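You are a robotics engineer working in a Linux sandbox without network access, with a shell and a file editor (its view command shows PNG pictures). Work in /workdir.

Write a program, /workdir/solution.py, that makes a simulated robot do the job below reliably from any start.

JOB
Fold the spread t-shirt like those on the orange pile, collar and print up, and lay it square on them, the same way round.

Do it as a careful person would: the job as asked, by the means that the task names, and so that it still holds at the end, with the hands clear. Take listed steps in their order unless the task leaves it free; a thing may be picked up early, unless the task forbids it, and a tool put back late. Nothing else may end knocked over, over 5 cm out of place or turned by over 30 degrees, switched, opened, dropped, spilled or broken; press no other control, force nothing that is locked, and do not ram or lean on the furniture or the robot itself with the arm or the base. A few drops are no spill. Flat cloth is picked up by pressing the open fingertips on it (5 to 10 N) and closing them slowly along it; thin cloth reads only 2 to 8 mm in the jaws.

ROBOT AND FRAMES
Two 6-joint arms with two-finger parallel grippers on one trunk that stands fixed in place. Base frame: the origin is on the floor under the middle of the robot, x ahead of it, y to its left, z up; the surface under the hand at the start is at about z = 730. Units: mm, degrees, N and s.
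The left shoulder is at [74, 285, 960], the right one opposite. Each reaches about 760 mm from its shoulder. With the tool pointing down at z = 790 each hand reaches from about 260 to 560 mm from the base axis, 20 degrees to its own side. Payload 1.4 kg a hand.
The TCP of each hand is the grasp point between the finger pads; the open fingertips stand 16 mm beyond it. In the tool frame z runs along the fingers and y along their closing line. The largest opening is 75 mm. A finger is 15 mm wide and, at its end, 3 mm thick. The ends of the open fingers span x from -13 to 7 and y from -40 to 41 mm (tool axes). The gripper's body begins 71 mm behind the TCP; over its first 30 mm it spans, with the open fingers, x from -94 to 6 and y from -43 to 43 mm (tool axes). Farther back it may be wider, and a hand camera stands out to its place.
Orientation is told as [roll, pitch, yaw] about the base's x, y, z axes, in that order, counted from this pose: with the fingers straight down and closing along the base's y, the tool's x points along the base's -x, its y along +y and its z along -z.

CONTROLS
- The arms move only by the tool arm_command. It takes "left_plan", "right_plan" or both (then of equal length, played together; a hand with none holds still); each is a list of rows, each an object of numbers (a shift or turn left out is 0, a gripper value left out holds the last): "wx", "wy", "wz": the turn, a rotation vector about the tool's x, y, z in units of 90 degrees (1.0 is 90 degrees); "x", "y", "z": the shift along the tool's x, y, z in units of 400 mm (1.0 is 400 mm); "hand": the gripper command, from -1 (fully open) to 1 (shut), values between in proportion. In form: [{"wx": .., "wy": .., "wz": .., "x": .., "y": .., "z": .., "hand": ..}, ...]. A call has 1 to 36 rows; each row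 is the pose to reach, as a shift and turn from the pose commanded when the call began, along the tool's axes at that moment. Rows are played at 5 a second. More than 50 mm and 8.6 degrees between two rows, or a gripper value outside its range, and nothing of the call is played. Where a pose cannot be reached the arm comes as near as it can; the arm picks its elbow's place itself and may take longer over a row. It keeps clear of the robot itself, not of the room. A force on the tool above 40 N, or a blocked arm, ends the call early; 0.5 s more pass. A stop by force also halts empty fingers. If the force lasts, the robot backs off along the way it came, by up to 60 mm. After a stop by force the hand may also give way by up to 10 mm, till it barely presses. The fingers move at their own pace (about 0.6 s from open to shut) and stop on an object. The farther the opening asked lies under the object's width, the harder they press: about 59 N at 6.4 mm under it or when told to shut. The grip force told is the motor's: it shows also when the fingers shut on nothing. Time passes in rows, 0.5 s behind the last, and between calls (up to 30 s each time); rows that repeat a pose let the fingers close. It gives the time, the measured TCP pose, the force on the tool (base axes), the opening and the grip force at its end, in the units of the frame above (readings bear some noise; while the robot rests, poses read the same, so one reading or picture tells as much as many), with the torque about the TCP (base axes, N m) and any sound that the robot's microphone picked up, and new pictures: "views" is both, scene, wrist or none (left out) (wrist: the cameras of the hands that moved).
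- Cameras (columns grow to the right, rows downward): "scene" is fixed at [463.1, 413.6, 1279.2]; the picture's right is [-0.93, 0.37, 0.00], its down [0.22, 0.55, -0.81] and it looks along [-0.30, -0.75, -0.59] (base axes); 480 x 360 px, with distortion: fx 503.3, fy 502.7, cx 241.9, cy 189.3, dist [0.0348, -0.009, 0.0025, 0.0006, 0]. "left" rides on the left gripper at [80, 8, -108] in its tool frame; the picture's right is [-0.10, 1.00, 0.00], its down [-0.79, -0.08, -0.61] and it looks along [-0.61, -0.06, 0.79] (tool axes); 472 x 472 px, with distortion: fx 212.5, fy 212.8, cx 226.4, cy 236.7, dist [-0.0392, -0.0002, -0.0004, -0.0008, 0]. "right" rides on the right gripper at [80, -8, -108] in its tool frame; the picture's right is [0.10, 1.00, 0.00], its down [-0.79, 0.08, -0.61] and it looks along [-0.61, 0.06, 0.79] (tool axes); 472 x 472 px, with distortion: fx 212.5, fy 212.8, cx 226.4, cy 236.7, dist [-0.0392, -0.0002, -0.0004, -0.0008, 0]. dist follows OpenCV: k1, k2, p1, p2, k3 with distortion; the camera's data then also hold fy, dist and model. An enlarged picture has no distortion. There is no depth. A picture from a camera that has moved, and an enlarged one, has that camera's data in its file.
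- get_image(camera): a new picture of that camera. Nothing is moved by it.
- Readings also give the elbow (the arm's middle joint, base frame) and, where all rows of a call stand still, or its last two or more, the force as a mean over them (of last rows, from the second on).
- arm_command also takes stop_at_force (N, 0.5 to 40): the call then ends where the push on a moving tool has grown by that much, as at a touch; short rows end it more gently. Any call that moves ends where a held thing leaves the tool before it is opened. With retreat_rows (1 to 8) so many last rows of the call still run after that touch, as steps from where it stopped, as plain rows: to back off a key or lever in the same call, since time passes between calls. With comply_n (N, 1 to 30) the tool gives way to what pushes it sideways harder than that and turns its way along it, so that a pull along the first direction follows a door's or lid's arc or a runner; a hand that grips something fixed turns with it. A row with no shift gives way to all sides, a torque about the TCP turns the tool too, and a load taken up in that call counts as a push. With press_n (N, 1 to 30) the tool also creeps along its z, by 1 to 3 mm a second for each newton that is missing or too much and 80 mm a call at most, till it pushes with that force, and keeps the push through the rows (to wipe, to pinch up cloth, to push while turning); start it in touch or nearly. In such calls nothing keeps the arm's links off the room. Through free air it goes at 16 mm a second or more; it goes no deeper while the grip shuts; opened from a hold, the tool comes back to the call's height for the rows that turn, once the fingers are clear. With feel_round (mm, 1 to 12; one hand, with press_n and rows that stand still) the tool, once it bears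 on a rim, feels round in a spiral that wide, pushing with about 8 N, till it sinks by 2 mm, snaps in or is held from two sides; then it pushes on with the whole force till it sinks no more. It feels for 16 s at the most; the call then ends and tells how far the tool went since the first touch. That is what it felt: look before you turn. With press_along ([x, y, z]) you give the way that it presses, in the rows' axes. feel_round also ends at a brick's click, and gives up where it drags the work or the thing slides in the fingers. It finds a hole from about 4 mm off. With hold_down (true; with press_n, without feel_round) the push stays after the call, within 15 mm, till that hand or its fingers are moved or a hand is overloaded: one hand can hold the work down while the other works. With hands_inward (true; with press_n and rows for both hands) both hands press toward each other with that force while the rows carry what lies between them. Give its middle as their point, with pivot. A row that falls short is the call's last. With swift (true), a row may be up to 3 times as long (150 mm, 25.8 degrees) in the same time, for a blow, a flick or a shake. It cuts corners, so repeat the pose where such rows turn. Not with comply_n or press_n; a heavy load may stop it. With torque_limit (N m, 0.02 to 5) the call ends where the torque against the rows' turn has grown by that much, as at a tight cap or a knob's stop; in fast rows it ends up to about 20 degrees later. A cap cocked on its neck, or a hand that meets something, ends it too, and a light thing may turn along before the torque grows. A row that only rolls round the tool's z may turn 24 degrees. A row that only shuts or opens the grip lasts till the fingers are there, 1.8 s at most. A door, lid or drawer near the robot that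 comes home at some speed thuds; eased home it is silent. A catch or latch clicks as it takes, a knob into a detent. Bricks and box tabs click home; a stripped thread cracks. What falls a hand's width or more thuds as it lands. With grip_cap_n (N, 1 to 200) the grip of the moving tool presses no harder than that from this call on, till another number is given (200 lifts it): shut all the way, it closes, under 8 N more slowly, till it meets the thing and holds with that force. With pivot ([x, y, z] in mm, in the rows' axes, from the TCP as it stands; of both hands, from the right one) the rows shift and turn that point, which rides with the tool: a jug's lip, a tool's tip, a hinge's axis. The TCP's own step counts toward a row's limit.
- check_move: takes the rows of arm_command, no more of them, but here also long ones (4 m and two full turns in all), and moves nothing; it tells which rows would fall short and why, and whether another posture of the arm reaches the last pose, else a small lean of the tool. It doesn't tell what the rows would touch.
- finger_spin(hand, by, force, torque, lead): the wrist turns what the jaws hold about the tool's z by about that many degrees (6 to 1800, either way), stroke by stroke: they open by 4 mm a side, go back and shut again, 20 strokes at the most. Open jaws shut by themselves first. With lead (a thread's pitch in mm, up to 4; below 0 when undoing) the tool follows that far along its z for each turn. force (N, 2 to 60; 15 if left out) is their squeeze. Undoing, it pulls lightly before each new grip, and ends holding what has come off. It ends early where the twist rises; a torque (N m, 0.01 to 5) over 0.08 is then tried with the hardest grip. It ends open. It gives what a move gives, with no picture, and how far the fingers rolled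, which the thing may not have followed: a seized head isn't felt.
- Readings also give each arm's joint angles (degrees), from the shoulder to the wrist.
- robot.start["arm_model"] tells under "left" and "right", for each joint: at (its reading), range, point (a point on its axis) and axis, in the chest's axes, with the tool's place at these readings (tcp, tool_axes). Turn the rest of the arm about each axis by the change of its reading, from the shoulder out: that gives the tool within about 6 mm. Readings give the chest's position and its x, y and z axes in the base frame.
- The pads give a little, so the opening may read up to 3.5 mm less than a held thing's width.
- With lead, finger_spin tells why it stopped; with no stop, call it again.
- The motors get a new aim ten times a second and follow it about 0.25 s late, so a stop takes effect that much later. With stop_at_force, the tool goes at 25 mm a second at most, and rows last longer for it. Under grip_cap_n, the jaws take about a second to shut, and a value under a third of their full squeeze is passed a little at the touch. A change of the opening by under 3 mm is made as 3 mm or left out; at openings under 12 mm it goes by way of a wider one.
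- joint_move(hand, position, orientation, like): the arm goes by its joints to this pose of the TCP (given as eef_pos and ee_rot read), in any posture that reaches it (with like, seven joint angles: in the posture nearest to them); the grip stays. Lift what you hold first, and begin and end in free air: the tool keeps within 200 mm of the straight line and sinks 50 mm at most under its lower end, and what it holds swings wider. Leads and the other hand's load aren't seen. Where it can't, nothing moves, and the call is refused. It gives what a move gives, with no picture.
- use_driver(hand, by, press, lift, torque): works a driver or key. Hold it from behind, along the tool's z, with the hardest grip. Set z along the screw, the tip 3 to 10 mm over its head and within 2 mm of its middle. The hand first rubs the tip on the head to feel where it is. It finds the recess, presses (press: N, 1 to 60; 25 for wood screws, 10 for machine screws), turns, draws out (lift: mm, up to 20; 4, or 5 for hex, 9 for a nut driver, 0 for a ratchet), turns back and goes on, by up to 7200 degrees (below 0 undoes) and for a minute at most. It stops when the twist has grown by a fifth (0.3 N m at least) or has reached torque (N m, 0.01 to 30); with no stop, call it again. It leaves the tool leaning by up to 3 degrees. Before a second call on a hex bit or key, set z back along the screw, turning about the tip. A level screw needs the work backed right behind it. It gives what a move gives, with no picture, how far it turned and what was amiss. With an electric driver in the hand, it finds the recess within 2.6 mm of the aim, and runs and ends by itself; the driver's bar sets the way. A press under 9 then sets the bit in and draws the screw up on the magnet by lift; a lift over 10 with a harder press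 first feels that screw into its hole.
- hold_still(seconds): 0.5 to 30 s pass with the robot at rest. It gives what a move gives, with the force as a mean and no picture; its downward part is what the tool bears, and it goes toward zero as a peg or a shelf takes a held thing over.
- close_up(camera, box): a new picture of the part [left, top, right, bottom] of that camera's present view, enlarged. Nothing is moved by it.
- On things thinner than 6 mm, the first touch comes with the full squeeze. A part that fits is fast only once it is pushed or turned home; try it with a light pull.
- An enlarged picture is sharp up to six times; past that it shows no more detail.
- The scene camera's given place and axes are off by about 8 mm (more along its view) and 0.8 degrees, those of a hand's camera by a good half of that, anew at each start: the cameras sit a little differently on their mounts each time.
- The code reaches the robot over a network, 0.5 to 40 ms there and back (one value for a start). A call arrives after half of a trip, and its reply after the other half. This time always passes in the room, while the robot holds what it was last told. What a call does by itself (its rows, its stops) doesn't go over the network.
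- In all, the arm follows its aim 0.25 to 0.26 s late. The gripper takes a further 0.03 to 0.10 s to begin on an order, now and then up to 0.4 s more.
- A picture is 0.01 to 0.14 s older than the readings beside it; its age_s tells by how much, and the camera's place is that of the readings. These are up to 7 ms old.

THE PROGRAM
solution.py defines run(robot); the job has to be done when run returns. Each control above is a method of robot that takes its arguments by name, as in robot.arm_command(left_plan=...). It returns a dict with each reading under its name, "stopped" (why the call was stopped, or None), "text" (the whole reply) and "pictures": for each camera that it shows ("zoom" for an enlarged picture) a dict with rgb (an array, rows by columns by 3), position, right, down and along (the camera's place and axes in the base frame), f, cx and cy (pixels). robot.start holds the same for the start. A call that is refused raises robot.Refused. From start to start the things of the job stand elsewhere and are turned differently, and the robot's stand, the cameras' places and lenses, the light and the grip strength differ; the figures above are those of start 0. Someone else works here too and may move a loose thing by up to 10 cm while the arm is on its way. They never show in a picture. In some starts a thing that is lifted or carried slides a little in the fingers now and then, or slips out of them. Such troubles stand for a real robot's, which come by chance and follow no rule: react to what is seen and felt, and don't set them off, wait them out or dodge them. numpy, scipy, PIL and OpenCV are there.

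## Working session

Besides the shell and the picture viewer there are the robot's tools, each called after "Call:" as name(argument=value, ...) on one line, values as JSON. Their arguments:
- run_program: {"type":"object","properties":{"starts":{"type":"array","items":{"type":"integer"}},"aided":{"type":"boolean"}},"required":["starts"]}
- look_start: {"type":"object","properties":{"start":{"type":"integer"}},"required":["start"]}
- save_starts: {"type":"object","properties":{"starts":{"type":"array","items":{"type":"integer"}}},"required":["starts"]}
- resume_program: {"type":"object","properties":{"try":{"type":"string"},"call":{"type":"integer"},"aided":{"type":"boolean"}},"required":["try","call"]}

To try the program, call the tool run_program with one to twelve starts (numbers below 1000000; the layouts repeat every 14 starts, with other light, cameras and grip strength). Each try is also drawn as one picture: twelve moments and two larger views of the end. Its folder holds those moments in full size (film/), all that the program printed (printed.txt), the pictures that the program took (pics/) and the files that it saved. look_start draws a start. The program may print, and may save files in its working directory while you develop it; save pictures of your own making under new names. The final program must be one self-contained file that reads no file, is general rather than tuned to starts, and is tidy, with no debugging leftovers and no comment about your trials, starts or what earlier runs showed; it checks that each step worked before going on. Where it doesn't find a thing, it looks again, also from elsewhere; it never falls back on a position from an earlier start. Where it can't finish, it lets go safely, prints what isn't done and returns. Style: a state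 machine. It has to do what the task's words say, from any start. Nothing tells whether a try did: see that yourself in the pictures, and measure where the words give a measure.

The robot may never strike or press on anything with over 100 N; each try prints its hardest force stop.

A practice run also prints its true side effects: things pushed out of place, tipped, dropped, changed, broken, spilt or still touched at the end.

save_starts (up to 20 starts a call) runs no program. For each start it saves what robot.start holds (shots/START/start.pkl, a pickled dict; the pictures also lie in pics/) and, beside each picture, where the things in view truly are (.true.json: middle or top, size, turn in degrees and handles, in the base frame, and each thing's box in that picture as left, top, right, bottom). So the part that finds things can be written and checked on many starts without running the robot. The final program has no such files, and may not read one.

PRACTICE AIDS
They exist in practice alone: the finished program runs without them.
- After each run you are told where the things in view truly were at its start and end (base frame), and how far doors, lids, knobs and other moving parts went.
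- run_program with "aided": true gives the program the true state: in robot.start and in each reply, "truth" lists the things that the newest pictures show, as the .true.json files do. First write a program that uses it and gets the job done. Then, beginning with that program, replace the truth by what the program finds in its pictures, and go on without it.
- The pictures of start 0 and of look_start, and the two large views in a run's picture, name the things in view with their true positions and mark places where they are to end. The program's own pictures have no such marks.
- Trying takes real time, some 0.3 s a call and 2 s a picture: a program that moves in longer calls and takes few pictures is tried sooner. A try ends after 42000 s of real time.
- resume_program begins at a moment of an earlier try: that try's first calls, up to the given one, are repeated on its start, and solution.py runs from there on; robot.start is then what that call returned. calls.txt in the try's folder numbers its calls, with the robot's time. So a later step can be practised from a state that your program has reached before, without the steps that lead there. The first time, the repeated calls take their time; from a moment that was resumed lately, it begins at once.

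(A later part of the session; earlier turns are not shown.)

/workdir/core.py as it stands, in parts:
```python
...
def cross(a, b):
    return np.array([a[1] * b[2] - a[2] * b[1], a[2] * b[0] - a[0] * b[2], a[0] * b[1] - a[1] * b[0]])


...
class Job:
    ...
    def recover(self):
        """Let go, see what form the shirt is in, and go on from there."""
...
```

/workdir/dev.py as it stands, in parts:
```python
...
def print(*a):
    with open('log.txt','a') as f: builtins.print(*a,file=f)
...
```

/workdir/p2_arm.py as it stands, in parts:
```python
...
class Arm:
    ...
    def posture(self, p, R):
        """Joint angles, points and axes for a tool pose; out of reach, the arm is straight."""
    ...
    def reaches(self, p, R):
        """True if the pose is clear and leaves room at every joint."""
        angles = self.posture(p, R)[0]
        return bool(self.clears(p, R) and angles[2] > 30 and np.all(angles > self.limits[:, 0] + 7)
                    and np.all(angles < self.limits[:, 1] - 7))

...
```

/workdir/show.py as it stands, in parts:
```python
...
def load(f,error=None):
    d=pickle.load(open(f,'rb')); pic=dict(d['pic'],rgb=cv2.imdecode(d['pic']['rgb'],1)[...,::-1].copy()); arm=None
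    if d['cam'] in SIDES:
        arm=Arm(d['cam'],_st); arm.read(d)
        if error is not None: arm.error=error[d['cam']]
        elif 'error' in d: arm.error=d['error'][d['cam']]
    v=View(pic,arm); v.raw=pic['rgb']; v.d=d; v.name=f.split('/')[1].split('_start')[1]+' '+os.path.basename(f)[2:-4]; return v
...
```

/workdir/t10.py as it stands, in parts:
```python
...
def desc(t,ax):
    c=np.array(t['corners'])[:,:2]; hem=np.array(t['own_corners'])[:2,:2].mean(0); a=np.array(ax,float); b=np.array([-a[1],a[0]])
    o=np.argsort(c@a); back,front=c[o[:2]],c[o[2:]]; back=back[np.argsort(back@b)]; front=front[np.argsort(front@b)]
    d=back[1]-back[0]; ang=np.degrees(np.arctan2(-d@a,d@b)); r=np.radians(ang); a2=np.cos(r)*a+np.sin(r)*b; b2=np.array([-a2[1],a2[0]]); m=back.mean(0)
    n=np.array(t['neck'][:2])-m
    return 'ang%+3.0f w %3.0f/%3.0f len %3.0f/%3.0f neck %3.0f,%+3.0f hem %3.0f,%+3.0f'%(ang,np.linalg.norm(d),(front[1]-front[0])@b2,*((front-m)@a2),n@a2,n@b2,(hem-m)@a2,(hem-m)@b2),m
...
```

```bash
cd /workdir; cat p3_vision.py; cat solution.py; cat wrap.py
```

```text
# ---------------------------------------------------------------- pictures

ARM_SPREAD = np.array([1.0, 1.0, 1.8, 2.5, 2.2, 2.2, 0.6, 0.6, 0.6, 4.0, 4.0, 4.0])
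HAND_VIEW_SPREAD = np.array([0.5, 0.5, 0.4, 2.5, 2.5, 2.5])
SCENE_VIEW_SPREAD = np.array([0.7, 0.7, 0.7, 7.0, 7.0, 7.0])
FINGER_OUTLINES = ([(155, 190), (192, 190), (188, 300), (30, 310), (70, 265)],
                   [(268, 190), (305, 190), (385, 265), (420, 310), (268, 300)])
SHUT_FINGER_OUTLINE = [(185, 188), (275, 188), (360, 300), (100, 300)]


class View:
    """One picture: its orange patches, their outlines as rays, and the camera's place."""

    def __init__(self, picture, arm=None):
        self.arm = arm
        self.origin = np.array(picture["position"], float)
        self.axes = np.array([picture["right"], picture["down"], picture["along"]], float).T
        self.lens = np.array([[picture["f"], 0, picture["cx"]],
                              [0, picture.get("fy", picture["f"]), picture["cy"]], [0, 0, 1]])
        self.distortion = np.array(picture.get("dist", np.zeros(5)), float)
        self.rgb = cv2.GaussianBlur(picture["rgb"].astype(np.float32), (0, 0), 0.7)
        self.hidden = np.zeros(self.rgb.shape[:2], np.uint8)
        self.spread = SCENE_VIEW_SPREAD
        if arm:
            self.spread = HAND_VIEW_SPREAD
            R = arm.reading[1]
            mount = np.block([[R, np.zeros((3, 3))], [np.zeros((3, 3)), R]])
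            self.coupling = np.hstack([arm.twists(*arm.reading, self.origin), mount])
            self.hidden[298:] = 1
            for outline in FINGER_OUTLINES if arm.opening > 70 else [SHUT_FINGER_OUTLINE]:
                cv2.fillPoly(self.hidden, [np.array(outline)], 1)
            if 15 < arm.opening <= 70:
                cv2.fillPoly(self.hidden, [cv2.convexHull(np.vstack(FINGER_OUTLINES))], 1)
        orange = self.orange()
        contours = [c for c in cv2.findContours(orange, cv2.RETR_EXTERNAL, cv2.CHAIN_APPROX_NONE)[0]
                    if cv2.contourArea(c) > 200]
        self.cloth = cv2.drawContours(np.zeros_like(orange), contours, -1, 1, -1)
        self.printed = cv2.erode(self.cloth, np.ones((7, 7), np.uint8)) & (1 - orange)
        self.edge = self.rays(np.vstack([np.zeros((0, 2))] + [self.refine(c[:, 0]) for c in contours])[::3])

    def orange(self):
        """The pixels that are much warmer than the grey table; glare pales the cloth, so bright ones need less."""
        red, green, blue = np.moveaxis(self.rgb, 2, 0)
        warmth = (red - blue) / (red + green + blue + 12)
        grey = (warmth < 0.14) & (red + green + blue > 200) & (self.hidden == 0)
        cast = np.median(warmth[grey]) if grey.sum() > 500 else 0.0
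        least = cast + np.interp(red, [40, 100, 190, 235], [0.25, 0.19, 0.165, 0.125])
        found = (warmth > least) & (red > 1.08 * green) & (self.hidden == 0)
        return cv2.morphologyEx(found.astype(np.uint8), cv2.MORPH_OPEN, np.ones((3, 3), np.uint8))

    def refine(self, contour):
        """Sub-pixel points where the cloth borders on the table."""
        along = (np.roll(contour, -3, 0) - np.roll(contour, 3, 0)).astype(float)
        normal = along[:, ::-1] * [-1, 1] / (np.linalg.norm(along, axis=1)[:, None] + 1e-9)
        steps = np.arange(-4, 4.1, 0.5)
        grid = (contour[:, None] + normal[:, None] * steps[:, None]).astype(np.float32)
        profile = cv2.remap(self.rgb, grid[..., 0], grid[..., 1], cv2.INTER_LINEAR)
        inner, outer = profile[:, :3].mean(1), profile[:, -2:].mean(1)
        cast = (outer[:, 0] + 3) / (outer[:, 2] + 3)
        tint = profile[..., 0] - np.clip(cast, 0.6, 1.6)[:, None] * profile[..., 2]
        high, low = tint[:, :3].mean(1), tint[:, -2:].mean(1)
        share = np.clip((tint - low[:, None]) / np.maximum(high - low, 1)[:, None], 0, 1)
        offset = steps[0] - 0.25 + 0.5 * share.sum(1)
        fringe = cv2.dilate(np.pad(self.hidden, 1, constant_values=1), np.ones((9, 9), np.uint8))[1:-1, 1:-1]
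        good = ((high - low > 15) & (cast < 1.6) & (np.abs(offset) < 2.5) & (outer.sum(1) > 0.4 * inner.sum(1))
                & (fringe[contour[:, 1], contour[:, 0]] == 0))
        return (contour + normal * offset[:, None])[good]

    def rays(self, pixels):
        if len(pixels) == 0:
            return np.zeros((0, 3))
        flat = cv2.undistortPoints(np.asarray(pixels, float).reshape(-1, 1, 2), self.lens, self.distortion)[:, 0]
        return np.c_[flat, np.ones(len(flat))]

    def error(self):
        return self.coupling @ self.arm.error if self.arm else np.zeros(6)

    def camera(self, error=None):
        error = self.error() if error is None else error
        return self.origin + error[3:], turn(error[:3]) @ self.axes

    def ground(self, rays, z, error=None):
        """Where rays meet the level z."""
        origin, axes = self.camera(error)
        d = rays @ axes.T
        return origin[:2] + d[:, :2] * ((z - origin[2]) / np.minimum(d[:, 2:], -0.02))

    def pixels(self, xy, z):
        """Where points on the level z appear; far off the picture if they are out of view."""
        origin, axes = self.camera()
        d = (np.concatenate([xy, np.full_like(xy[..., :1], z)], axis=-1) - origin) @ axes
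        flat = d[..., :2] / np.maximum(d[..., 2:], 1.0)
        r2 = (flat ** 2).sum(-1, keepdims=True)
        k1, k2 = self.distortion[:2]
        pixel = flat * (1 + k1 * r2 + k2 * r2 ** 2) * self.lens.diagonal()[:2] + self.lens[:2, 2]
        pixel[(r2[..., 0] > 3.5) | (d[..., 2] < 1)] = -9
        return pixel.astype(np.float32)

    def sample(self, image, xy, z):
        """The image's values at a grid of points on the level z, and which of them are in sight."""
        pixel = self.pixels(xy, z)
        return tuple(cv2.remap(layer, pixel[..., 0], pixel[..., 1], cv2.INTER_NEAREST)
                     for layer in (image, 1 - self.hidden))

    def evidence(self, xy, z):
        """1 where the grid shows cloth, -1 where it shows something else, 0 where it is hidden."""
        cloth, seen = self.sample(self.cloth, xy, z)
        return (2.0 * cloth - 1) * seen

    def ignore(self, polygon, z):
        """Forget the cloth that lies within or close to a polygon."""
        rows, columns = np.nonzero(self.cloth)
        near = depth_in(polygon, self.ground(self.rays(np.c_[columns, rows]), z)) > -20
        self.cloth[rows[near], columns[near]] = 0
        self.hidden[rows[near], columns[near]] = 1
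        self.edge = self.edge[depth_in(polygon, self.ground(self.edge, z)) <= -20]

    def keep_edges(self, polygon, z):
        """Forget the outline points that lie outside a polygon."""
        self.edge = self.edge[depth_in(polygon, self.ground(self.edge, z)) > 0]

    def border(self, point, outward, z):
        """How far beyond a point the cloth ends in this direction, or None if that is not in sight."""
        steps = np.arange(-45, 45, 0.5)
        seen = self.evidence(grid(np.r_[point, bearing(outward)], steps, np.array([-6.0, 0.0, 6.0])), z).mean(1)
        ends = [i for i in range(10, len(steps) - 16) if seen[i - 10:i].min() > 0 and seen[i + 3:i + 16].max() < 0
                and seen[i] <= 0]
        return min(steps[ends], key=abs) if ends else None

    def ink(self, centre, z, radius=80.0):
        """The middle of the print that lies near a point, or None."""
        xy = grid(np.r_[centre, 0], *[np.arange(-radius, radius, 1.5)] * 2)
        found = (self.sample(self.printed, xy, z)[0] > 0) & (np.linalg.norm(xy - centre, axis=2) < radius)
        return xy[found].mean(0) if found.sum() > 60 else None


def depth_in(polygon, points):
    """How far inside a polygon each point lies; negative outside."""
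    outline = polygon.astype(np.float32)
    return np.array([cv2.pointPolygonTest(outline, (float(x), float(y)), True) for x, y in points])


def grid(pose, us, vs):
    return place(pose, np.stack(np.meshgrid(us, vs, indexing="ij"), axis=-1))


def nearest_on(polygon, points):
    """For each point: the nearest side, the place along it, that side's normal and the distance."""
    sides = np.roll(polygon, -1, 0) - polygon
    share = np.clip(((points[:, None] - polygon) * sides).sum(2) / ((sides ** 2).sum(1) + 1e-9), 0, 1)
    away = points[:, None] - polygon - share[..., None] * sides
    side = (away ** 2).sum(2).argmin(1)
    every = np.arange(len(points))
    away = away[every, side]
    distance = np.linalg.norm(away, axis=1)
    return side, share[every, side][:, None], away / (distance[:, None] + 1e-9), distance


def fit(shape, guess, spread, views, learn=False, rough=12.0):
    """Fit shape(parameters) -> (polygon, z) to the outlines in the views.

    Each camera may be a little off; with learn, the arms' calibration is fitted too.  Returns
    the parameters, the calibration and each view's share of outline points that agree.
    """
    n = len(guess)
    arms = sorted({view.arm for view in views if view.arm and learn}, key=lambda arm: arm.side)
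    column = {arm: n + 6 * len(views) + 12 * k for k, arm in enumerate(arms)}
    prior = np.concatenate([guess, np.zeros(6 * len(views) + 12 * len(arms))])
    weight = np.concatenate([spread] + [view.spread for view in views] + [ARM_SPREAD] * len(arms)) ** -2.0
    x = prior.copy()
    for arm in arms:
        x[column[arm]:column[arm] + 12] = arm.error
    for scale in np.r_[np.geomspace(rough, 1.0, 9), 1.0, 1.0]:
        polygon, z = shape(x[:n])
        moved = [shape(x[:n] + 0.01 * step) for step in np.eye(n)]
        normal_matrix, slope, agree = np.diag(weight), weight * (x - prior), []
        for k, view in enumerate(views):
            own = slice(n + 6 * k, n + 6 * k + 6)
            shared = slice(column[view.arm], column[view.arm] + 12) if view.arm in column else None
            error = x[own] + (view.coupling @ x[shared] if shared else view.error())
            points = view.ground(view.edge, z, error)
            side, share, normal, distance = nearest_on(polygon, points)
            origin = view.camera(error)[0]
            ray = np.c_[points - origin[:2], np.full(len(points), z - origin[2])]
            lean = (ray[:, :2] * normal).sum(1) / ray[:, 2]
            plane = np.c_[normal, -lean]
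            per_pixel = np.linalg.norm(ray, axis=1) * np.linalg.norm(plane, axis=1) / view.lens[0, 0]
            J = np.zeros((len(points), len(x)))
            J[:, own] = np.c_[np.radians(np.cross(ray, plane)), plane]
            if shared:
                J[:, shared] = J[:, own] @ view.coupling
            for i, (other, other_z) in enumerate(moved):
                change = (other - polygon) / 0.01
                change = change[side] * (1 - share) + change[(side + 1) % len(polygon)] * share
                J[:, i] = lean * (other_z - z) / 0.01 - (change * normal).sum(1)
            near = distance < 25 + 4 * scale
            noise = np.hypot(per_pixel, 0.8)
            w = near / (1 + (distance / noise / scale) ** 2) / (noise * max(1.5, scale)) ** 2
            normal_matrix += J.T @ (J * w[:, None])
            slope += J.T @ (w * distance)
            agree.append(np.sum(distance < 2.5 * noise) / max(near.sum(), 15))
        x -= np.linalg.solve(normal_matrix, slope)
    return x[:n], {arm: x[column[arm]:column[arm] + 12] for arm in arms}, np.array(agree)


def likeness(views, polygon, z, reach=np.inf):
    """How well an outline parts cloth from table in a band along it, within reach of the cameras: 1 at best."""
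    low, high = polygon.min(0) - 40, polygon.max(0) + 40
    xy = grid(np.zeros(3), np.arange(low[0], high[0], 7.0), np.arange(low[1], high[1], 7.0))
    depth = depth_in(polygon, xy.reshape(-1, 2)).reshape(xy.shape[:2])
    wanted = np.sign(depth) * ((np.abs(depth) > 10) & (np.abs(depth) < 40))
    votes = np.array([wanted * view.evidence(xy, z) * (np.linalg.norm(xy - view.origin[:2], axis=2) < reach)
                      for view in views])
    return float(np.mean([(side * votes).sum() / max(np.abs(side * votes).sum(), 1) for side in (wanted > 0, wanted < 0)]))


def mirrored(half, other=None):
    other = half if other is None else other
    return np.vstack([half, other[:0:-1] * [1, -1]])


def folded_half(top, bottom):
    """Half the pattern with its side folded in along a line from v = top (u = 0) to v = bottom (hem)."""
    u = np.interp(top + (bottom - top) * 0.06, PATTERN[2:7, 1], PATTERN[2:7, 0])
    return np.vstack([PATTERN[:4], [(u, top + (bottom - top) * u / LENGTH), (LENGTH, bottom)]])


def spread_shape(p):
    return place(p, mirrored(PATTERN)), CLOTH


def flipped_shape(p):
    """The shirt with the side at negative v folded in."""
    return place(p, mirrored(PATTERN, folded_half(p[3], p[4]))), CLOTH + 1


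def strip_shape(p):
    return place(p, mirrored(folded_half(p[5], p[6]), folded_half(p[3], p[4]))), CLOTH + 4


def folded_shape(p):
    """A shirt folded in two: its pose, then its length, its width and the height of its outline."""
    half = np.vstack([folded_half(p[4] / 2, p[4] / 2)[:-1], (p[3], p[4] / 2)])
    return place(p, mirrored(half)), p[5]


def search(views, outline, z, angles, cell=8.0):
    """The pose at which an outline best covers the cloth in the views, and how well (1 at best)."""
    xs, ys = np.arange(0, 950, cell), np.arange(-850, 850, cell)
    seen = sum(view.evidence(grid(np.zeros(3), xs, ys), z) for view in views)
    seen = np.clip(seen, -1, 1).astype(np.float32)
    centre, size, best = outline.mean(0), int(340 / cell), (-np.inf, None)
    for angle in angles:
        corners = place(np.array([0, 0, angle]), outline - centre) / cell + size
        inside = cv2.fillPoly(np.zeros((2 * size + 1,) * 2, np.uint8), [np.round(corners[:, ::-1]).astype(np.int32)], 1)
        ring = cv2.dilate(inside, np.ones((9, 9), np.uint8)) - inside
        kernel = inside.astype(np.float32) - ring
        score = cv2.filter2D(seen, -1, kernel / np.abs(kernel).sum(), borderType=cv2.BORDER_CONSTANT)
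        i, j = np.unravel_index(score.argmax(), score.shape)
        if score[i, j] > best[0]:
            best = score[i, j], np.r_[place(np.array([xs[i], ys[j], angle]), -centre), angle]
    return best[1], best[0]

import sys; sys.path.insert(0,'/workdir')
import wrap, core
def DRAG(r,lift=140,arch=85):
    return dict(CARRYING=[((-105,-160),35,.1,35),((-125,-50),50,.55,25+r/2),((-80,0),lift*.8,.95,r+5),((-20,0),lift,1,r)],
                LAYING=[(124,arch,r+5),(59,55,20+r/2),(20,26,35),(0,18,40)])
def FREE(r,path):
    return dict(LIFTING=[(5,30,30),(-20,90,10+r/2),(-50,160,r),(-70,215,r),(-70,255,r)],CARRYING=[((-15,0),255,1,r)],
                LAYING=[(s,z,max(r,ro) if ro else r) for s,z,ro in path]+[(20,30,35),(0,18,40)])
NODRAG=[(166,168,0),(134,140,0),(94,102,5),(54,62,20)]
BRUSH=[(190,160,0),(150,135,0),(105,100,10),(58,60,25)]
HIGH=[(170,165,0),(125,150,0),(80,110,5),(45,68,20)]
V={2:FREE(0,NODRAG),3:DRAG(0),4:dict(FREE(-12,NODRAG),SPREAD=12),5:dict(DRAG(-15),SPREAD=12),6:FREE(12,BRUSH),7:dict(DRAG(15),SPREAD=0),
   8:dict(FREE(0,BRUSH),SPREAD=12),9:dict(DRAG(0,170,105),SPREAD=12),10:dict(FREE(0,HIGH),SPREAD=0),11:DRAG(-15,160,100),12:dict(FREE(-12,BRUSH),SPREAD=0),13:dict(DRAG(0),SPREAD=12)}
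D={k:getattr(core,k) for v in V.values() for k in v}
def vary(s):
    v=V.get(s%14,{})
    for k,x in {**D,**v}.items(): setattr(core,k,x)
    return {k:x for k,x in v.items()}
def run(robot): wrap.main(robot,vary)
"""Development wrapper: logs, pickles and variants around core.py."""
import os, pickle, time, traceback, glob, re, shutil
import numpy as np, cv2
import core
np.set_printoptions(precision=1,suppress=True,linewidth=200)
def log(*a):
    with open('log.txt','a') as f: print(*[round(float(x),2) if isinstance(x,float) else x for x in a],file=f)
class Spy:
    def __init__(s,robot): s.r=robot; s.start=robot.start; s.Refused=robot.Refused; s.job=None; s.state='start'; s.n=0; s.k=0; s.trace=[]; s.t0=time.time(); s.last=robot.start; s.keep(robot.start)
    def keep(s,rep):
        for name,pic in (rep.get('pictures') or {}).items():
            d={k:v for k,v in rep.items() if k not in('pictures','text','arm_model')}; d['cam']=name
            d['pic']=dict(pic,rgb=cv2.imencode('.png',pic['rgb'][...,::-1])[1])
            if s.job: d['error']={h:a.error.copy() for h,a in s.job.arms.items()}
            pickle.dump(d,open('v_%03d_%s_%s.pkl'%(s.k,s.state,name),'wb')); s.k+=1
        for t in rep.get('truth') or []:
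            if 'neck' in t:
                now=np.r_[t['centre'],t['top_z'],t['neck'],np.ravel([c[:2] for c in t['own_corners']])].astype(int)
                if np.abs(now-s.__dict__.get('tr',0)).max()>2: s.tr=now; log('      T mid',now[:3],'top',now[3],'neck',now[4:7],'hem',now[7:11],'slv',now[11:])
                break
    def __getattr__(s,name):
        f=getattr(s.r,name)
        def call(**kw):
            s.n+=1
            try: rep=f(**kw)
            except s.Refused as e: log('REFUSED',name,e); raise
            if name=='get_image': pass
            elif name=='check_move': log('  check',rep['text'][:200]); return rep
            elif name=='joint_move': log('  joint_move',kw['hand'],rep['stopped'])
            else:
                out=[]
                for h in core.SIDES:
                    if h+'_plan' in kw:
                        a=s.job.arms[h]; r=kw[h+'_plan'][-1]; p,R=a.told
                        told=(p+R@np.array([r['x'],r['y'],r['z']])*400,R@core.turn(np.array([r['wx'],r['wy'],r['wz']])*90))
                        a.read(rep); s.trace.append(dict(n=s.n,state=s.state,side=h,told=told,before=a.told,reading=a.reading,goal=a.goal,pose=a.pose,F=rep[h+'_force'],M=rep[h+'_wrist_torque'],press='press_n' in kw,rows=len(kw[h+'_plan']),op=rep[h+'_opening'],stop=rep['stopped']))
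                        out.append('%s tip%s err%s told%s F%s op %.1f/%.0f'%(h[0],a.tip.round().astype(int).tolist(),(a.pose[0]-a.goal[0]).round().astype(int).tolist(),(told[0]-a.reading[0]).round().astype(int).tolist(),np.round(rep[h+'_force']).astype(int).tolist(),rep[h+'_opening'],rep[h+'_grip_force']))
                log('  #%d t%.1f r%d %s%s'%(s.n,rep['time_s'],time.time()-s.t0,'P ' if 'press_n' in kw else '',' | '.join(out).replace(', ',',')),'STOP '+rep['stopped'] if rep['stopped'] else '')
                pickle.dump(s.trace,open('trace.pkl','wb'))
            s.last={**{k:v for k,v in s.last.items() if k not in('pictures','truth')},**rep}; s.keep(s.last)
            return rep
        return call
def key(rep): return '%.1f_%.1f_%.1f'%(rep['time_s'],rep['left_eef_pos'][0],rep['right_eef_pos'][0])
def main(robot,vary=None,until=None):
    start=int(re.search(r'start(\d+)',os.getcwd()).group(1)); shutil.copy(core.__file__,'core_used.py')
    if vary: log('variant',vary(start))
    core.Job.note=lambda self,*a: log('  >',*a); core.Job.note_look=lambda self,*c: self.hands.look(*c); core.Job.note_pile=lambda self: self.pile_view(self.pile_middle)
    spy=Spy(robot); state='survey'
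    if robot.start['time_s']>1:
        saved=[pickle.load(open(f,'rb')) for f in glob.glob('/workdir/runs/*_start%d/state_*.pkl'%start)]
        t,state,blob=min(saved,key=lambda d:abs(d[0]-robot.start['time_s'])); job=pickle.loads(blob); job.hands.robot=spy; log('resumed',t,robot.start['time_s'],state)
    else: job=core.Job(spy)
    spy.job=job; n=0
    try:
        while state and state!=until and n<40:
            log('==',state,'after call',spy.n); spy.state=state; n+=1
            job.hands.robot=None; pickle.dump((spy.last['time_s'],state,pickle.dumps(job)),open('state_%02d_%s.pkl'%(n,state),'wb')); job.hands.robot=spy
            state=job.step(state) if hasattr(job,'step') else getattr(job,state)()
    except Exception as e:
        log(traceback.format_exc()); print(state,repr(e)[:150])
    print('end',state,'t=%.0f real=%.0f'%(spy.last['time_s'],time.time()-spy.t0))
```

```bash
cd /workdir; cat > t16.py <<'E'
import pickle,glob,sys,re,numpy as np,core
np.set_printoptions(precision=1,suppress=True,linewidth=200)
for d in sorted(glob.glob('runs/%s_start*'%sys.argv[1]),key=lambda s:int(s.split('start')[1])):
    tr=pickle.load(open(d+'/trace.pkl','rb'))
    for side in core.SIDES:
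        t=[x for x in tr if x['state']==(sys.argv[2] if len(sys.argv)>2 else 'halve') and x['side']==side]
        for i in range(1,len(t)-1):
            if t[i]['rows']==5 and t[i-1]['op']>40 and t[i]['op']<25:
                a,b,c=t[i-1],t[i],t[i+1]
                slide=b['told'][0]-a['told'][0]; inw=slide/np.linalg.norm(slide)
                def roll(x,k='pose'):
                    y=x[k][1][:,1]; y=y*np.sign(y@inw); return np.degrees(np.arcsin(y[2]))
                def tip(x): return x['pose'][0]+x['pose'][1]@core.FINGERTIP
                tilt=np.degrees(np.arccos(-a['pose'][1][2,2]))
                print(d[-8:],side[0],'inner higher by deg: press %5.1f closed %5.1f (told %5.1f)  tipz %.1f %.1f moved %4.1f side %4.1f tilt %2.0f F %s %s op %.1f %.1f'%(roll(a),roll(c),roll(a,'told'),tip(a)[2],tip(c)[2],(tip(c)-tip(a))@inw,np.cross(inw,tip(c)-tip(a))[2],tilt,np.round(a['F']),np.round(c['F']),b['op'],c['op']), 'FAIL' if c['op']<1.5 else '')
E
python3 t16.py 021
```

```text
_start30 l inner higher by deg: press   0.1 closed  -1.2 (told   0.5)  tipz 736.7 736.3 moved 13.5 side -2.7 tilt 18 F [-1.  0.  8.] [ 1. -4. 12.] op 0.0 0.0 FAIL
_start30 l inner higher by deg: press   0.4 closed  -0.7 (told   1.1)  tipz 737.0 737.3 moved 14.6 side -4.7 tilt 20 F [-5.  5.  8.] [ 0. -5. 11.] op 0.0 0.0 FAIL
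_start30 l inner higher by deg: press   0.5 closed  -0.4 (told   1.1)  tipz 736.8 736.6 moved 14.7 side -3.9 tilt 20 F [-3.  2.  9.] [ 1. -4. 12.] op 0.0 0.0 FAIL
_start30 l inner higher by deg: press   0.2 closed  -0.8 (told   0.4)  tipz 737.3 737.1 moved 11.5 side -3.0 tilt 20 F [-1.  1.  8.] [ 1. -3. 10.] op 0.0 0.0 FAIL
_start30 l inner higher by deg: press   0.3 closed  -0.3 (told   0.7)  tipz 737.8 738.3 moved 14.4 side -5.2 tilt 22 F [-3.  0.  8.] [ 2. -4. 10.] op 0.0 0.0 FAIL
_start30 l inner higher by deg: press   0.3 closed   0.1 (told   1.7)  tipz 737.8 737.9 moved 13.0 side -3.6 tilt 22 F [-6.  4.  9.] [-0. -4. 12.] op 0.0 0.0 FAIL
_start30 l inner higher by deg: press   0.2 closed  -0.3 (told   0.9)  tipz 737.4 737.4 moved 13.8 side -3.5 tilt 22 F [0. 0. 9.] [ 1. -4. 11.] op 0.0 0.0 FAIL
_start30 l inner higher by deg: press   0.2 closed   0.4 (told   2.1)  tipz 738.1 737.7 moved 13.6 side -3.7 tilt 24 F [-2.  2.  8.] [ 1. -4. 11.] op 0.0 0.0 FAIL
_start30 l inner higher by deg: press   0.4 closed   0.6 (told   2.2)  tipz 738.2 738.5 moved 14.1 side -4.0 tilt 24 F [-4.  3.  9.] [ 1. -4. 11.] op 0.0 0.0 FAIL
_start30 l inner higher by deg: press   0.1 closed  -0.7 (told   1.5)  tipz 738.3 738.1 moved 11.9 side -3.6 tilt 24 F [-1.  0.  9.] [ 0. -3. 10.] op 2.0 2.0 
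_start30 r inner higher by deg: press   0.4 closed  -0.4 (told   0.0)  tipz 728.2 728.4 moved 14.4 side -1.2 tilt 11 F [4. 0. 8.] [ 3. -1.  9.] op 3.4 3.4 
_start41 l inner higher by deg: press   0.2 closed  -1.2 (told  -0.2)  tipz 731.8 732.2 moved 12.4 side -2.6 tilt 17 F [-5.  3.  8.] [ 2. -5. 10.] op 2.1 2.1 
_start41 r inner higher by deg: press  -0.1 closed  -1.0 (told   0.7)  tipz 737.5 737.6 moved 12.6 side -2.2 tilt 16 F [-4. -1.  9.] [ 4.  0. 12.] op 3.1 3.1 
_start45 l inner higher by deg: press   0.3 closed  -0.7 (told   1.6)  tipz 735.2 735.2 moved 11.8 side -4.0 tilt 19 F [ 0. -1.  8.] [ 2. -5. 11.] op 2.7 2.7 
_start45 r inner higher by deg: press   0.7 closed  -0.4 (told   1.8)  tipz 721.6 722.1 moved 13.7 side -0.9 tilt 14 F [-3. -1.  9.] [ 5.  1. 12.] op 3.5 3.5 
_start46 l inner higher by deg: press   0.1 closed  -1.7 (told   2.1)  tipz 733.7 733.3 moved 13.5 side -1.7 tilt 16 F [-1.  0.  8.] [ 1. -5. 10.] op 0.3 0.3 FAIL
_start46 l inner higher by deg: press   0.1 closed  -0.7 (told   2.4)  tipz 733.6 733.2 moved 12.3 side -2.3 tilt 15 F [-1.  1.  7.] [ 2. -4. 11.] op 0.0 0.0 FAIL
_start46 l inner higher by deg: press  -0.0 closed  -1.1 (told   2.1)  tipz 733.7 733.7 moved 11.4 side -3.3 tilt 16 F [-2.  2.  8.] [ 2. -4. 11.] op 2.3 2.3 
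_start46 r inner higher by deg: press   0.1 closed  -1.5 (told   3.4)  tipz 728.3 728.2 moved 12.8 side -1.0 tilt 11 F [ 3. -1.  7.] [ 2. -2.  9.] op 3.1 3.1 
_start47 l inner higher by deg: press  -0.1 closed  -1.4 (told   0.9)  tipz 739.7 740.1 moved 12.2 side -3.7 tilt 18 F [-6.  4.  9.] [ 1. -4. 10.] op 2.3 2.3 
_start47 r inner higher by deg: press   0.1 closed  -0.9 (told   3.3)  tipz 734.5 734.5 moved 12.6 side -0.9 tilt 13 F [-2. -1.  8.] [ 5. -1. 11.] op 3.5 3.5 
_start48 l inner higher by deg: press   0.1 closed  -0.8 (told   0.1)  tipz 739.7 740.0 moved 14.2 side -5.4 tilt 22 F [-1.  1.  8.] [ 0. -4. 12.] op 2.5 2.5 
_start48 r inner higher by deg: press  -0.0 closed  -1.4 (told   2.6)  tipz 734.9 735.0 moved 13.2 side -1.8 tilt 18 F [-5. -3.  9.] [ 4.  0. 11.] op 2.8 2.8 
_start49 l inner higher by deg: press   0.2 closed  -0.6 (told   1.5)  tipz 734.0 733.6 moved 11.5 side -1.7 tilt 16 F [-1.  0.  8.] [ 2. -5. 11.] op 0.3 0.3 FAIL
_start49 l inner higher by deg: press   0.3 closed  -0.2 (told   2.1)  tipz 734.5 734.6 moved 12.7 side -2.0 tilt 18 F [-4.  4.  8.] [ 2. -4. 11.] op 0.6 0.6 FAIL
_start49 l inner higher by deg: press  -0.1 closed  -1.1 (told   0.9)  tipz 734.8 734.5 moved  9.1 side -2.4 tilt 16 F [-2.  2.  6.] [ 2. -4.  9.] op 2.2 2.2 
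_start49 r inner higher by deg: press   0.2 closed  -1.1 (told   3.1)  tipz 729.1 729.0 moved 11.8 side -1.2 tilt 13 F [ 1. -1.  9.] [4. 0. 8.] op 2.8 2.8 
_start50 l inner higher by deg: press   0.1 closed  -1.8 (told   2.2)  tipz 744.4 744.5 moved 11.3 side -3.3 tilt 16 F [-2. -0. 10.] [-0. -2. 11.] op 1.8 1.8 
_start50 r inner higher by deg: press   0.2 closed  -0.8 (told   1.1)  tipz 731.8 732.0 moved 13.1 side -1.8 tilt 13 F [-3. -2.  7.] [ 4.  0. 10.] op 3.4 3.4 
_start51 l inner higher by deg: press   0.1 closed  -0.7 (told  -1.4)  tipz 733.3 733.3 moved 14.7 side -1.9 tilt 16 F [-3.  2.  7.] [ 0. -3.  9.] op 1.6 1.6 
_start51 r inner higher by deg: press  -0.1 closed  -1.1 (told   0.9)  tipz 745.5 745.4 moved 13.5 side -3.8 tilt 18 F [-2. -0. 11.] [ 3. -0. 14.] op 3.1 3.1 
_start52 l inner higher by deg: press   0.0 closed  -1.6 (told  -1.2)  tipz 730.2 730.2 moved 11.7 side -0.8 tilt 11 F [-0. -1.  6.] [ 2. -5. 10.] op 2.3 2.3 
_start52 r inner higher by deg: press  -0.0 closed  -1.3 (told   2.7)  tipz 734.8 734.7 moved 11.7 side -0.5 tilt 12 F [-2. -1.  8.] [ 2. -1. 10.] op 3.2 3.2 
_start53 l inner higher by deg: press   0.1 closed  -1.3 (told  -0.3)  tipz 736.4 736.5 moved 13.0 side -2.6 tilt 17 F [-3.  2.  7.] [ 2. -4.  8.] op 0.0 0.0 FAIL
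_start53 l inner higher by deg: press   0.0 closed  -1.3 (told   0.3)  tipz 735.0 735.2 moved 13.3 side -3.3 tilt 17 F [-1.  0. 10.] [ 1. -5. 10.] op 2.2 2.2 
_start53 r inner higher by deg: press   0.1 closed  -0.8 (told   1.2)  tipz 732.9 733.1 moved 16.4 side -1.8 tilt 15 F [ 2. -0. 10.] [ 5.  0. 10.] op 3.1 3.1 
_start54 l inner higher by deg: press  -0.0 closed  -1.3 (told  -1.0)  tipz 736.2 736.0 moved 14.4 side -1.8 tilt 14 F [-0. -1.  9.] [ 2. -6.  9.] op 0.0 0.0 FAIL
_start54 l inner higher by deg: press   0.4 closed   0.3 (told   0.5)  tipz 735.3 735.4 moved 13.5 side -3.0 tilt 16 F [ 0. -2.  8.] [ 2. -4. 11.] op 3.0 3.0 
_start54 r inner higher by deg: press  -0.1 closed  -0.8 (told   0.4)  tipz 736.9 736.9 moved 16.1 side -1.1 tilt 12 F [-3. -2.  8.] [ 4.  0. 11.] op 3.0 3.0 
```

```bash
cd /workdir
cat t13.py; cat t10.py; python3 t10.py 021; python3 t13.py 021 1.25 45 47 41 53 51 49
```

```text
# pile views before / during / after smoothing
from show import *
run=sys.argv[1]; ims=[];lab=[]; res=float(sys.argv[2])
for s in sys.argv[3:] or range(12):
    fs=files(f'{run}_start{s}','*smooth_right')+files(f'{run}_start{s}','*inspect_right')
    if not fs: continue
    T=[t for t in pickle.load(open(files(f'{run}_start{s}','*carry_right')[0],'rb')).get('truth',[]) if 'size' in t]
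    for f in (fs[0],fs[-2]):
        v=load(f); pc=np.array(T[0]['centre'][:2])
        im=top([v],808,pc[0]-140,pc[0]+140,pc[1]-135,pc[1]+135,res)
        c=pc; cv2.rectangle(im,(int((pc[1]+135-c[1]-90)/res),int((pc[0]+140-c[0]-99.5)/res)),(int((pc[1]+135-c[1]+90)/res),int((pc[0]+140-c[0]+99.5)/res)),(255,255,0))
        ims.append(im); lab.append(str(s))
mont(ims,6,labels=lab)
# per start: bundle before the bite and shirt at the end, from the truth kept with the pictures
import sys,re,pickle,glob,numpy as np
run=sys.argv[1]
def tr(f):
    T=pickle.load(open(f,'rb')).get('truth',[]); s=[t for t in T if 'neck' in t]; p=[t for t in T if 'size' in t]
    return (s[0] if s else None),(max(p,key=lambda t:t['centre'][2]) if p else None)
def desc(t,ax):
    c=np.array(t['corners'])[:,:2]; hem=np.array(t['own_corners'])[:2,:2].mean(0); a=np.array(ax,float); b=np.array([-a[1],a[0]])
    o=np.argsort(c@a); back,front=c[o[:2]],c[o[2:]]; back=back[np.argsort(back@b)]; front=front[np.argsort(front@b)]
    d=back[1]-back[0]; ang=np.degrees(np.arctan2(-d@a,d@b)); r=np.radians(ang); a2=np.cos(r)*a+np.sin(r)*b; b2=np.array([-a2[1],a2[0]]); m=back.mean(0)
    n=np.array(t['neck'][:2])-m
    return 'ang%+3.0f w %3.0f/%3.0f len %3.0f/%3.0f neck %3.0f,%+3.0f hem %3.0f,%+3.0f'%(ang,np.linalg.norm(d),(front[1]-front[0])@b2,*((front-m)@a2),n@a2,n@b2,(hem-m)@a2,(hem-m)@b2),m
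for d in sorted(glob.glob(f'runs/{run}_start*'),key=lambda d:int(d.split('start')[1])):
    f=sorted(glob.glob(d+'/v_*carry_right.pkl')); g=sorted(glob.glob(d+'/v_*smooth_right.pkl')+glob.glob(d+'/v_*inspect_right.pkl')); L=open(d+'/log.txt').read()
    if len(f)<3: continue
    b,p0=tr(f[2])[0],tr(f[0])[1]; line='%2s B %s'%(d.split('start')[1],desc(b,(0,1))[0])
    m=re.search(r'> bite (\S+) (\S+)',L)
    if m: line+=' bite %3.0f,%+3.0f'%tuple(map(float,m.groups()))
    if g:
        e,p=tr(g[0]); s,m=desc(e,(1,0)); line+=' | E %s fold %+3.0f,%+3.0f top %d pile%+d'%(s,*(m-np.array(p0['centre'][:2])+(99.5,0)),e['top_z'],p['centre'][0]-p0['centre'][0] if p else 0)
    print(line)
30 B ang +9 w 165/167 len 166/172 neck 172, -8 hem 165, +2 bite  19, +1 | E ang-14 w 148/168 len 156/116 neck 133,+39 hem 162,+30 fold +32, -5 top 845 pile+0
41 B ang +1 w 173/166 len 168/174 neck 160, +1 hem 169, -2 bite  17, +4 | E ang +1 w 165/169 len 178/183 neck 166, +1 hem 179, +1 fold  +8, -8 top 838 pile+0
45 B ang +3 w 172/161 len 168/170 neck 183,+10 hem 163, +4 bite  19, +4 | E ang -2 w 166/168 len 173/177 neck 168,+12 hem 173, +8 fold +14, +2 top 834 pile+0
46 B ang +3 w 165/181 len 164/157 neck 171, +6 hem 165,-12 bite  19, +4 | E ang -4 w 122/195 len 153/149 neck 153,+39 hem 179,+36 fold +24,-18 top 839 pile+0
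47 B ang +2 w 172/171 len 162/171 neck 148, -5 hem 162,-12 bite  17, +3 | E ang -6 w 168/166 len 179/184 neck 165, -4 hem 177, -5 fold  +8, +6 top 840 pile+0
48 B ang +9 w 159/162 len 167/183 neck 174, +7 hem 173,-15 bite  19, +6 | E ang +5 w 160/136 len 146/150 neck 151,-13 hem 169,-15 fold +13, +4 top 847 pile+0
49 B ang -0 w 167/161 len 168/180 neck 139,-12 hem 170,-17 bite  17, +2 | E ang +6 w 163/158 len 188/199 neck 127, -5 hem 189,-21 fold +10, -5 top 829 pile+0
50 B ang +6 w 156/148 len 164/172 neck 171, +2 hem 164, +5 bite  20, +1 | E ang +1 w 164/122 len 149/172 neck 151,+16 hem 155,+10 fold +14, +5 top 848 pile+0
51 B ang -1 w 172/161 len 176/177 neck 167, -3 hem 171, -3 bite  19, +2 | E ang -1 w 166/157 len 194/189 neck 145, -4 hem 186, +2 fold +10, +2 top 838 pile-1
52 B ang -2 w 179/165 len 167/176 neck 166, -9 hem 169, -9 bite  18, +2 | E ang+14 w 114/142 len 171/153 neck 159, +5 hem 189, -2 fold +16,-28 top 848 pile+0
53 B ang +4 w 170/166 len 169/173 neck 128, +2 hem 166, +4 bite  16, +3 | E ang+10 w 168/169 len 171/189 neck 171,-10 hem 178, -6 fold +20, -6 top 834 pile+0
54 B ang +2 w 169/162 len 173/175 neck 169, -0 hem 171,-11 bite  18, +2 | E ang-13 w 151/172 len 153/152 neck 115,+28 hem 164,+42 fold +29,-14 top 842 pile+0
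```

View /workdir/tmp/a.png

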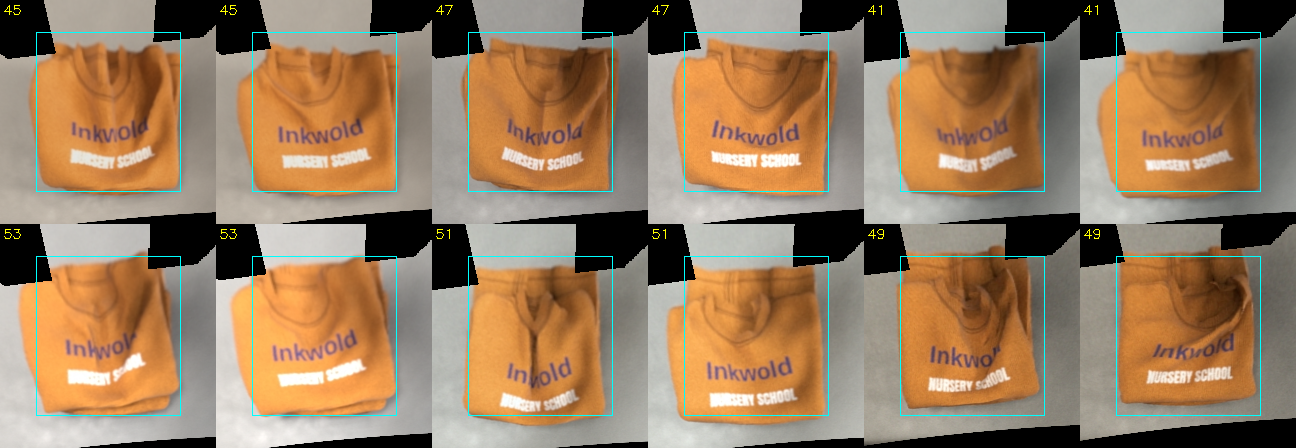

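```bash
cd /workdir; cat > t17.py <<'E'
from t10f import *
for d in sorted(glob.glob(f'runs/{sys.argv[1]}_start*'),key=lambda d:int(d.split('start')[1])):
    f=sorted(glob.glob(d+'/v_*carry_right.pkl')); g=sorted(glob.glob(d+'/v_*smooth_right.pkl')); h=sorted(glob.glob(d+'/v_*inspect_right.pkl'))
    if len(f)<3 or not h: continue
    b,p0=tr(f[2])[0],tr(f[0])[1]; e,p=tr(h[-1]); s,m=desc(e,(1,0))
    print(d.split('start')[1],'thick: bundle %d laid %d smoothed %d'%(b['top_z']-730,tr(g[0])[0]['top_z']-791 if g else 0,e['top_z']-791),s,'fold %+3.0f,%+3.0f'%tuple(m-np.array(p0['centre'][:2])+(99.5,0)),'mid z %d'%(e['centre'][2]-791), 'pile',np.round(np.array(p['centre'])-p0['centre']) if p else '')
if len(sys.argv)>2: print(pickle.load(open(h[-1],'rb'))['truth'])
E
sed -n '1,/^for d in/p' t10.py | grep -v '^for d in' | grep -v '^run=' > t10f.py; python3 t17.py 021 x
```

```text
30 thick: bundle 47 laid 54 smoothed 37 ang-14 w 154/186 len 155/116 neck 132,+38 hem 165,+29 fold +30, -6 mid z 13 pile [0. 0. 0.]
41 thick: bundle 45 laid 47 smoothed 38 ang +2 w 168/170 len 179/187 neck 165, +4 hem 182, -3 fold  +4, -7 mid z 11 pile 
45 thick: bundle 46 laid 43 smoothed 36 ang -0 w 173/171 len 174/183 neck 162,+23 hem 175, +4 fold  +9, +4 mid z 11 pile [-1.  2.  0.]
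46 thick: bundle 41 laid 48 smoothed 33 ang-24 w 263/192 len 142/ 47 neck 106,+16 hem 134,+20 fold +71,+40 mid z 5 pile [ 0. -1.  0.]
47 thick: bundle 45 laid 49 smoothed 39 ang -6 w 169/168 len 181/189 neck 166, +4 hem 181, -6 fold  +3, +9 mid z 11 pile [0. 0. 0.]
48 thick: bundle 38 laid 56 smoothed 38 ang +6 w 161/152 len 152/152 neck 152, +8 hem 176,-17 fold +10, +3 mid z 15 pile [0. 0. 0.]
49 thick: bundle 36 laid 38 smoothed 43 ang +3 w 165/156 len 189/193 neck 142,-11 hem 185,-14 fold +14, -6 mid z 12 pile [0. 0. 0.]
50 thick: bundle 48 laid 57 smoothed 47 ang +3 w 167/164 len 150/141 neck 151,+13 hem 161, -0 fold +12, +8 mid z 15 pile [0. 0. 0.]
51 thick: bundle 44 laid 47 smoothed 34 ang +1 w 170/159 len 195/195 neck 143, +7 hem 189, +0 fold  +6, +0 mid z 11 pile 
52 thick: bundle 40 laid 57 smoothed 43 ang +0 w 152/172 len 145/114 neck 135,+21 hem 170,+23 fold +28,-10 mid z 15 pile [0. 0. 0.]
53 thick: bundle 60 laid 43 smoothed 35 ang+10 w 170/165 len 175/194 neck 169, -3 hem 181, -8 fold +16, -4 mid z 11 pile [0. 0. 0.]
54 thick: bundle 38 laid 51 smoothed 35 ang-15 w 162/182 len 154/146 neck 110,+28 hem 162,+37 fold +33,-10 mid z 12 pile [0. 0. 0.]
[{'name': 'orange t-shirt', 'centre': [318.0, -424.0, 803.0], 'corners': [[383.0, -513.0, 801.0], [423.0, -335.0, 764.0], [267.0, -353.0, 801.0], [224.0, -509.0, 805.0]], 'top_z': 826.0, 'own_corners': [[425.0, -377.0, 755.0], [398.0, -499.0, 795.0], [306.0, -391.0, 813.0], [427.0, -343.0, 770.0]], 'lies_open': 0.28, 'neck': [359.0, -433.0, 797.0]}, {'name': 'folded orange t-shirt', 'centre': [312.0, -421.0, 781.0], 'size': [180.0, 199.0, 20.0], 'yaw': -90.0, 'tilt': 0, 'foot_top_z': [771.0, 791.0]}]
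```

```bash
cd /workdir; grep -n -B14 -A6 TROUBLE runs/021_start53/log.txt | cut -c1-230 | head -60; python3 - <<'E'
import pickle,numpy as np,core,glob
np.set_printoptions(precision=1,suppress=True,linewidth=200)
f=sorted(glob.glob('runs/021_start53/state_*recover.pkl'))[0]
job=pickle.loads(pickle.load(open(f,'rb'))[2]); a=job.arms['left']
print(a.limits.T); print(a.angles)
tr=[x for x in pickle.load(open('runs/021_start53/trace.pkl','rb')) if x['state']=='halve' and x['side']=='left']
for x in tr[:18]: print(x['n'],a.posture(*x['told'])[0],a.posture(*x['reading'])[0],a.reaches(*x['told']))
E
```

```text
88-  > tracked left [-7.7  1.5 -0.8] 0.99
89-  #92 t110.3 r1526 l tip[409,-122,785] err[1,-2,1] told[-1,1,-7] F[-5,6,1] op 48.0/0 
90-  #93 t111.1 r1528 l tip[408,-121,767] err[0,-1,6] told[-2,4,-19] F[1,-1,1] op 48.0/0 
91-  #94 t111.8 r1531 l tip[407,-122,752] err[0,-2,4] told[-2,6,-18] F[-1,-1,1] op 48.0/0 
92-  #95 t113.2 r1556 l tip[405,-119,736] err[-2,1,0] told[-11,18,-38] F[1,-2,11] op 48.0/0 
93-  #96 t113.9 r1572 l tip[405,-119,736] err[-2,1,0] told[-8,14,-32] F[0,-1,11] op 48.0/0 
94-  #97 t114.7 r1588 l tip[406,-119,736] err[-2,1,0] told[-5,10,-25] F[-3,2,7] op 48.0/0 
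95-  > pressed 0.99
96-  #99 t116.8 r1634 l tip[414,-109,736] err[-5,-9,0] told[-2,20,-26] F[2,-4,9] op 0.0/0 
97-      T mid [484  43 736] top 757 neck [ 488 -135  732] hem [444 241 505 234] slv [431 -61 522 -46]
98-  #100 t117.6 r1648 l tip[414,-109,736] err[-5,-9,0] told[-2,20,-26] F[2,-4,8] op 0.0/0 
99-  > again left
100-  #102 t119.4 r1691 l tip[415,-112,739] err[-5,-12,3] told[-2,23,-28] F[0,-2,3] op 48.4/0 
101-      T mid [486  45 737] top 759 neck [ 486 -129  736] hem [443 241 505 234] slv [433 -57 523 -43]
102:  > TROUBLE left hand out of reach, approached as far as the arm can
103-== recover after call 102
104-  #103 t120.8 r1723 l tip[417,-92,775] err[2,19,-25] told[1,-21,38] F[3,-3,-1] op 48.4/0 | r tip[307,-428,977] err[-4,2,-1] told[1,-2,1] F[-3,1,-3] op 74.7/0 
105-      T mid [484  47 737] top 759 neck [ 481 -128  732] hem [443 242 505 235] slv [430 -52 520 -41]
106-  #104 t122.3 r1726 l tip[416,-22,871] err[0,20,-29] told[-4,-15,33] F[3,-3,0] op 48.4/0 | r tip[305,-475,973] err[-2,3,-3] told[2,-3,1] F[-2,2,-3] op 74.7/0 
107-  joint_move left None
108-  joint_move right None
[[-173.   -88.   -11.8  -74.2  -88.  -118. ]
 [ 148.   118.   161.2  101.8   88.   118. ]]
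[49.4, 65.4, 0.0, 55.3, 40.2, 93.8, 18.4]
85 [-11.7  23.   53.2  89.4   1.3  -0.4] [-11.3  23.9  54.9  88.3   0.5  -1.4] True
90 [-51.3  59.7  36.9  62.1  -7.4 -20.9] [-51.4  58.4  37.4  63.   -6.7 -20.3] True
92 [-51.1  64.9  33.3  63.9  -5.9 -21.1] [-51.3  63.8  33.8  63.5  -6.4 -20.8] True
93 [-51.   66.4  37.2  59.2  -5.4 -20.6] [-51.3  65.2  35.3  61.2  -6.2 -20.7] True
94 [-50.8  67.5  38.1  57.2  -5.2 -20.2] [-51.2  66.3  36.5  59.   -5.8 -20.6] True
95 [-50.8  71.1  39.4  56.6  -5.2 -19.8] [-51.2  67.4  38.2  56.7  -5.8 -20.2] True
96 [-50.8  70.5  39.   56.5  -5.3 -19.8] [-51.2  67.3  38.2  56.7  -5.8 -20.2] True
97 [-50.8  69.9  38.7  56.4  -5.3 -19.8] [-51.2  67.3  38.   56.9  -5.8 -20.1] True
99 [-48.4  67.3  44.   53.4  -4.6 -17.4] [-49.3  65.6  41.7  54.1  -4.  -18.3] True
100 [-48.4  67.3  44.   53.4  -4.6 -17.4] [-49.3  65.6  41.7  54.1  -4.  -18.3] True
102 [-48.4  67.3  44.   53.4  -4.6 -17.4] [-49.4  65.3  41.6  54.   -3.8 -18.4] True
112 [-11.8  25.6  52.7  87.8  -0.2  -1.1] [-11.9  24.6  53.1  89.3   0.1  -1.9] True
117 [-51.6  60.2  36.   62.5  -7.3 -20.8] [-51.8  58.6  37.2  62.9  -6.7 -20.5] True
119 [-50.5  63.5  37.   61.6  -5.6 -19.7] [-50.9  62.2  37.5  62.   -6.1 -20.2] True
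120 [-50.5  65.1  39.8  57.8  -5.2 -19.2] [-50.9  63.7  39.4  58.9  -6.  -19.6] True
121 [-50.5  66.2  40.7  55.8  -5.  -19.2] [-50.9  64.5  40.1  56.8  -5.7 -19.4] True
122 [-50.5  69.7  42.   55.2  -5.  -19.3] [-50.9  66.2  40.7  55.4  -5.5 -19.5] True
124 [-48.   67.4  46.8  52.6  -4.5 -16.9] [-49.1  64.2  44.8  52.   -4.1 -17.9] True
```

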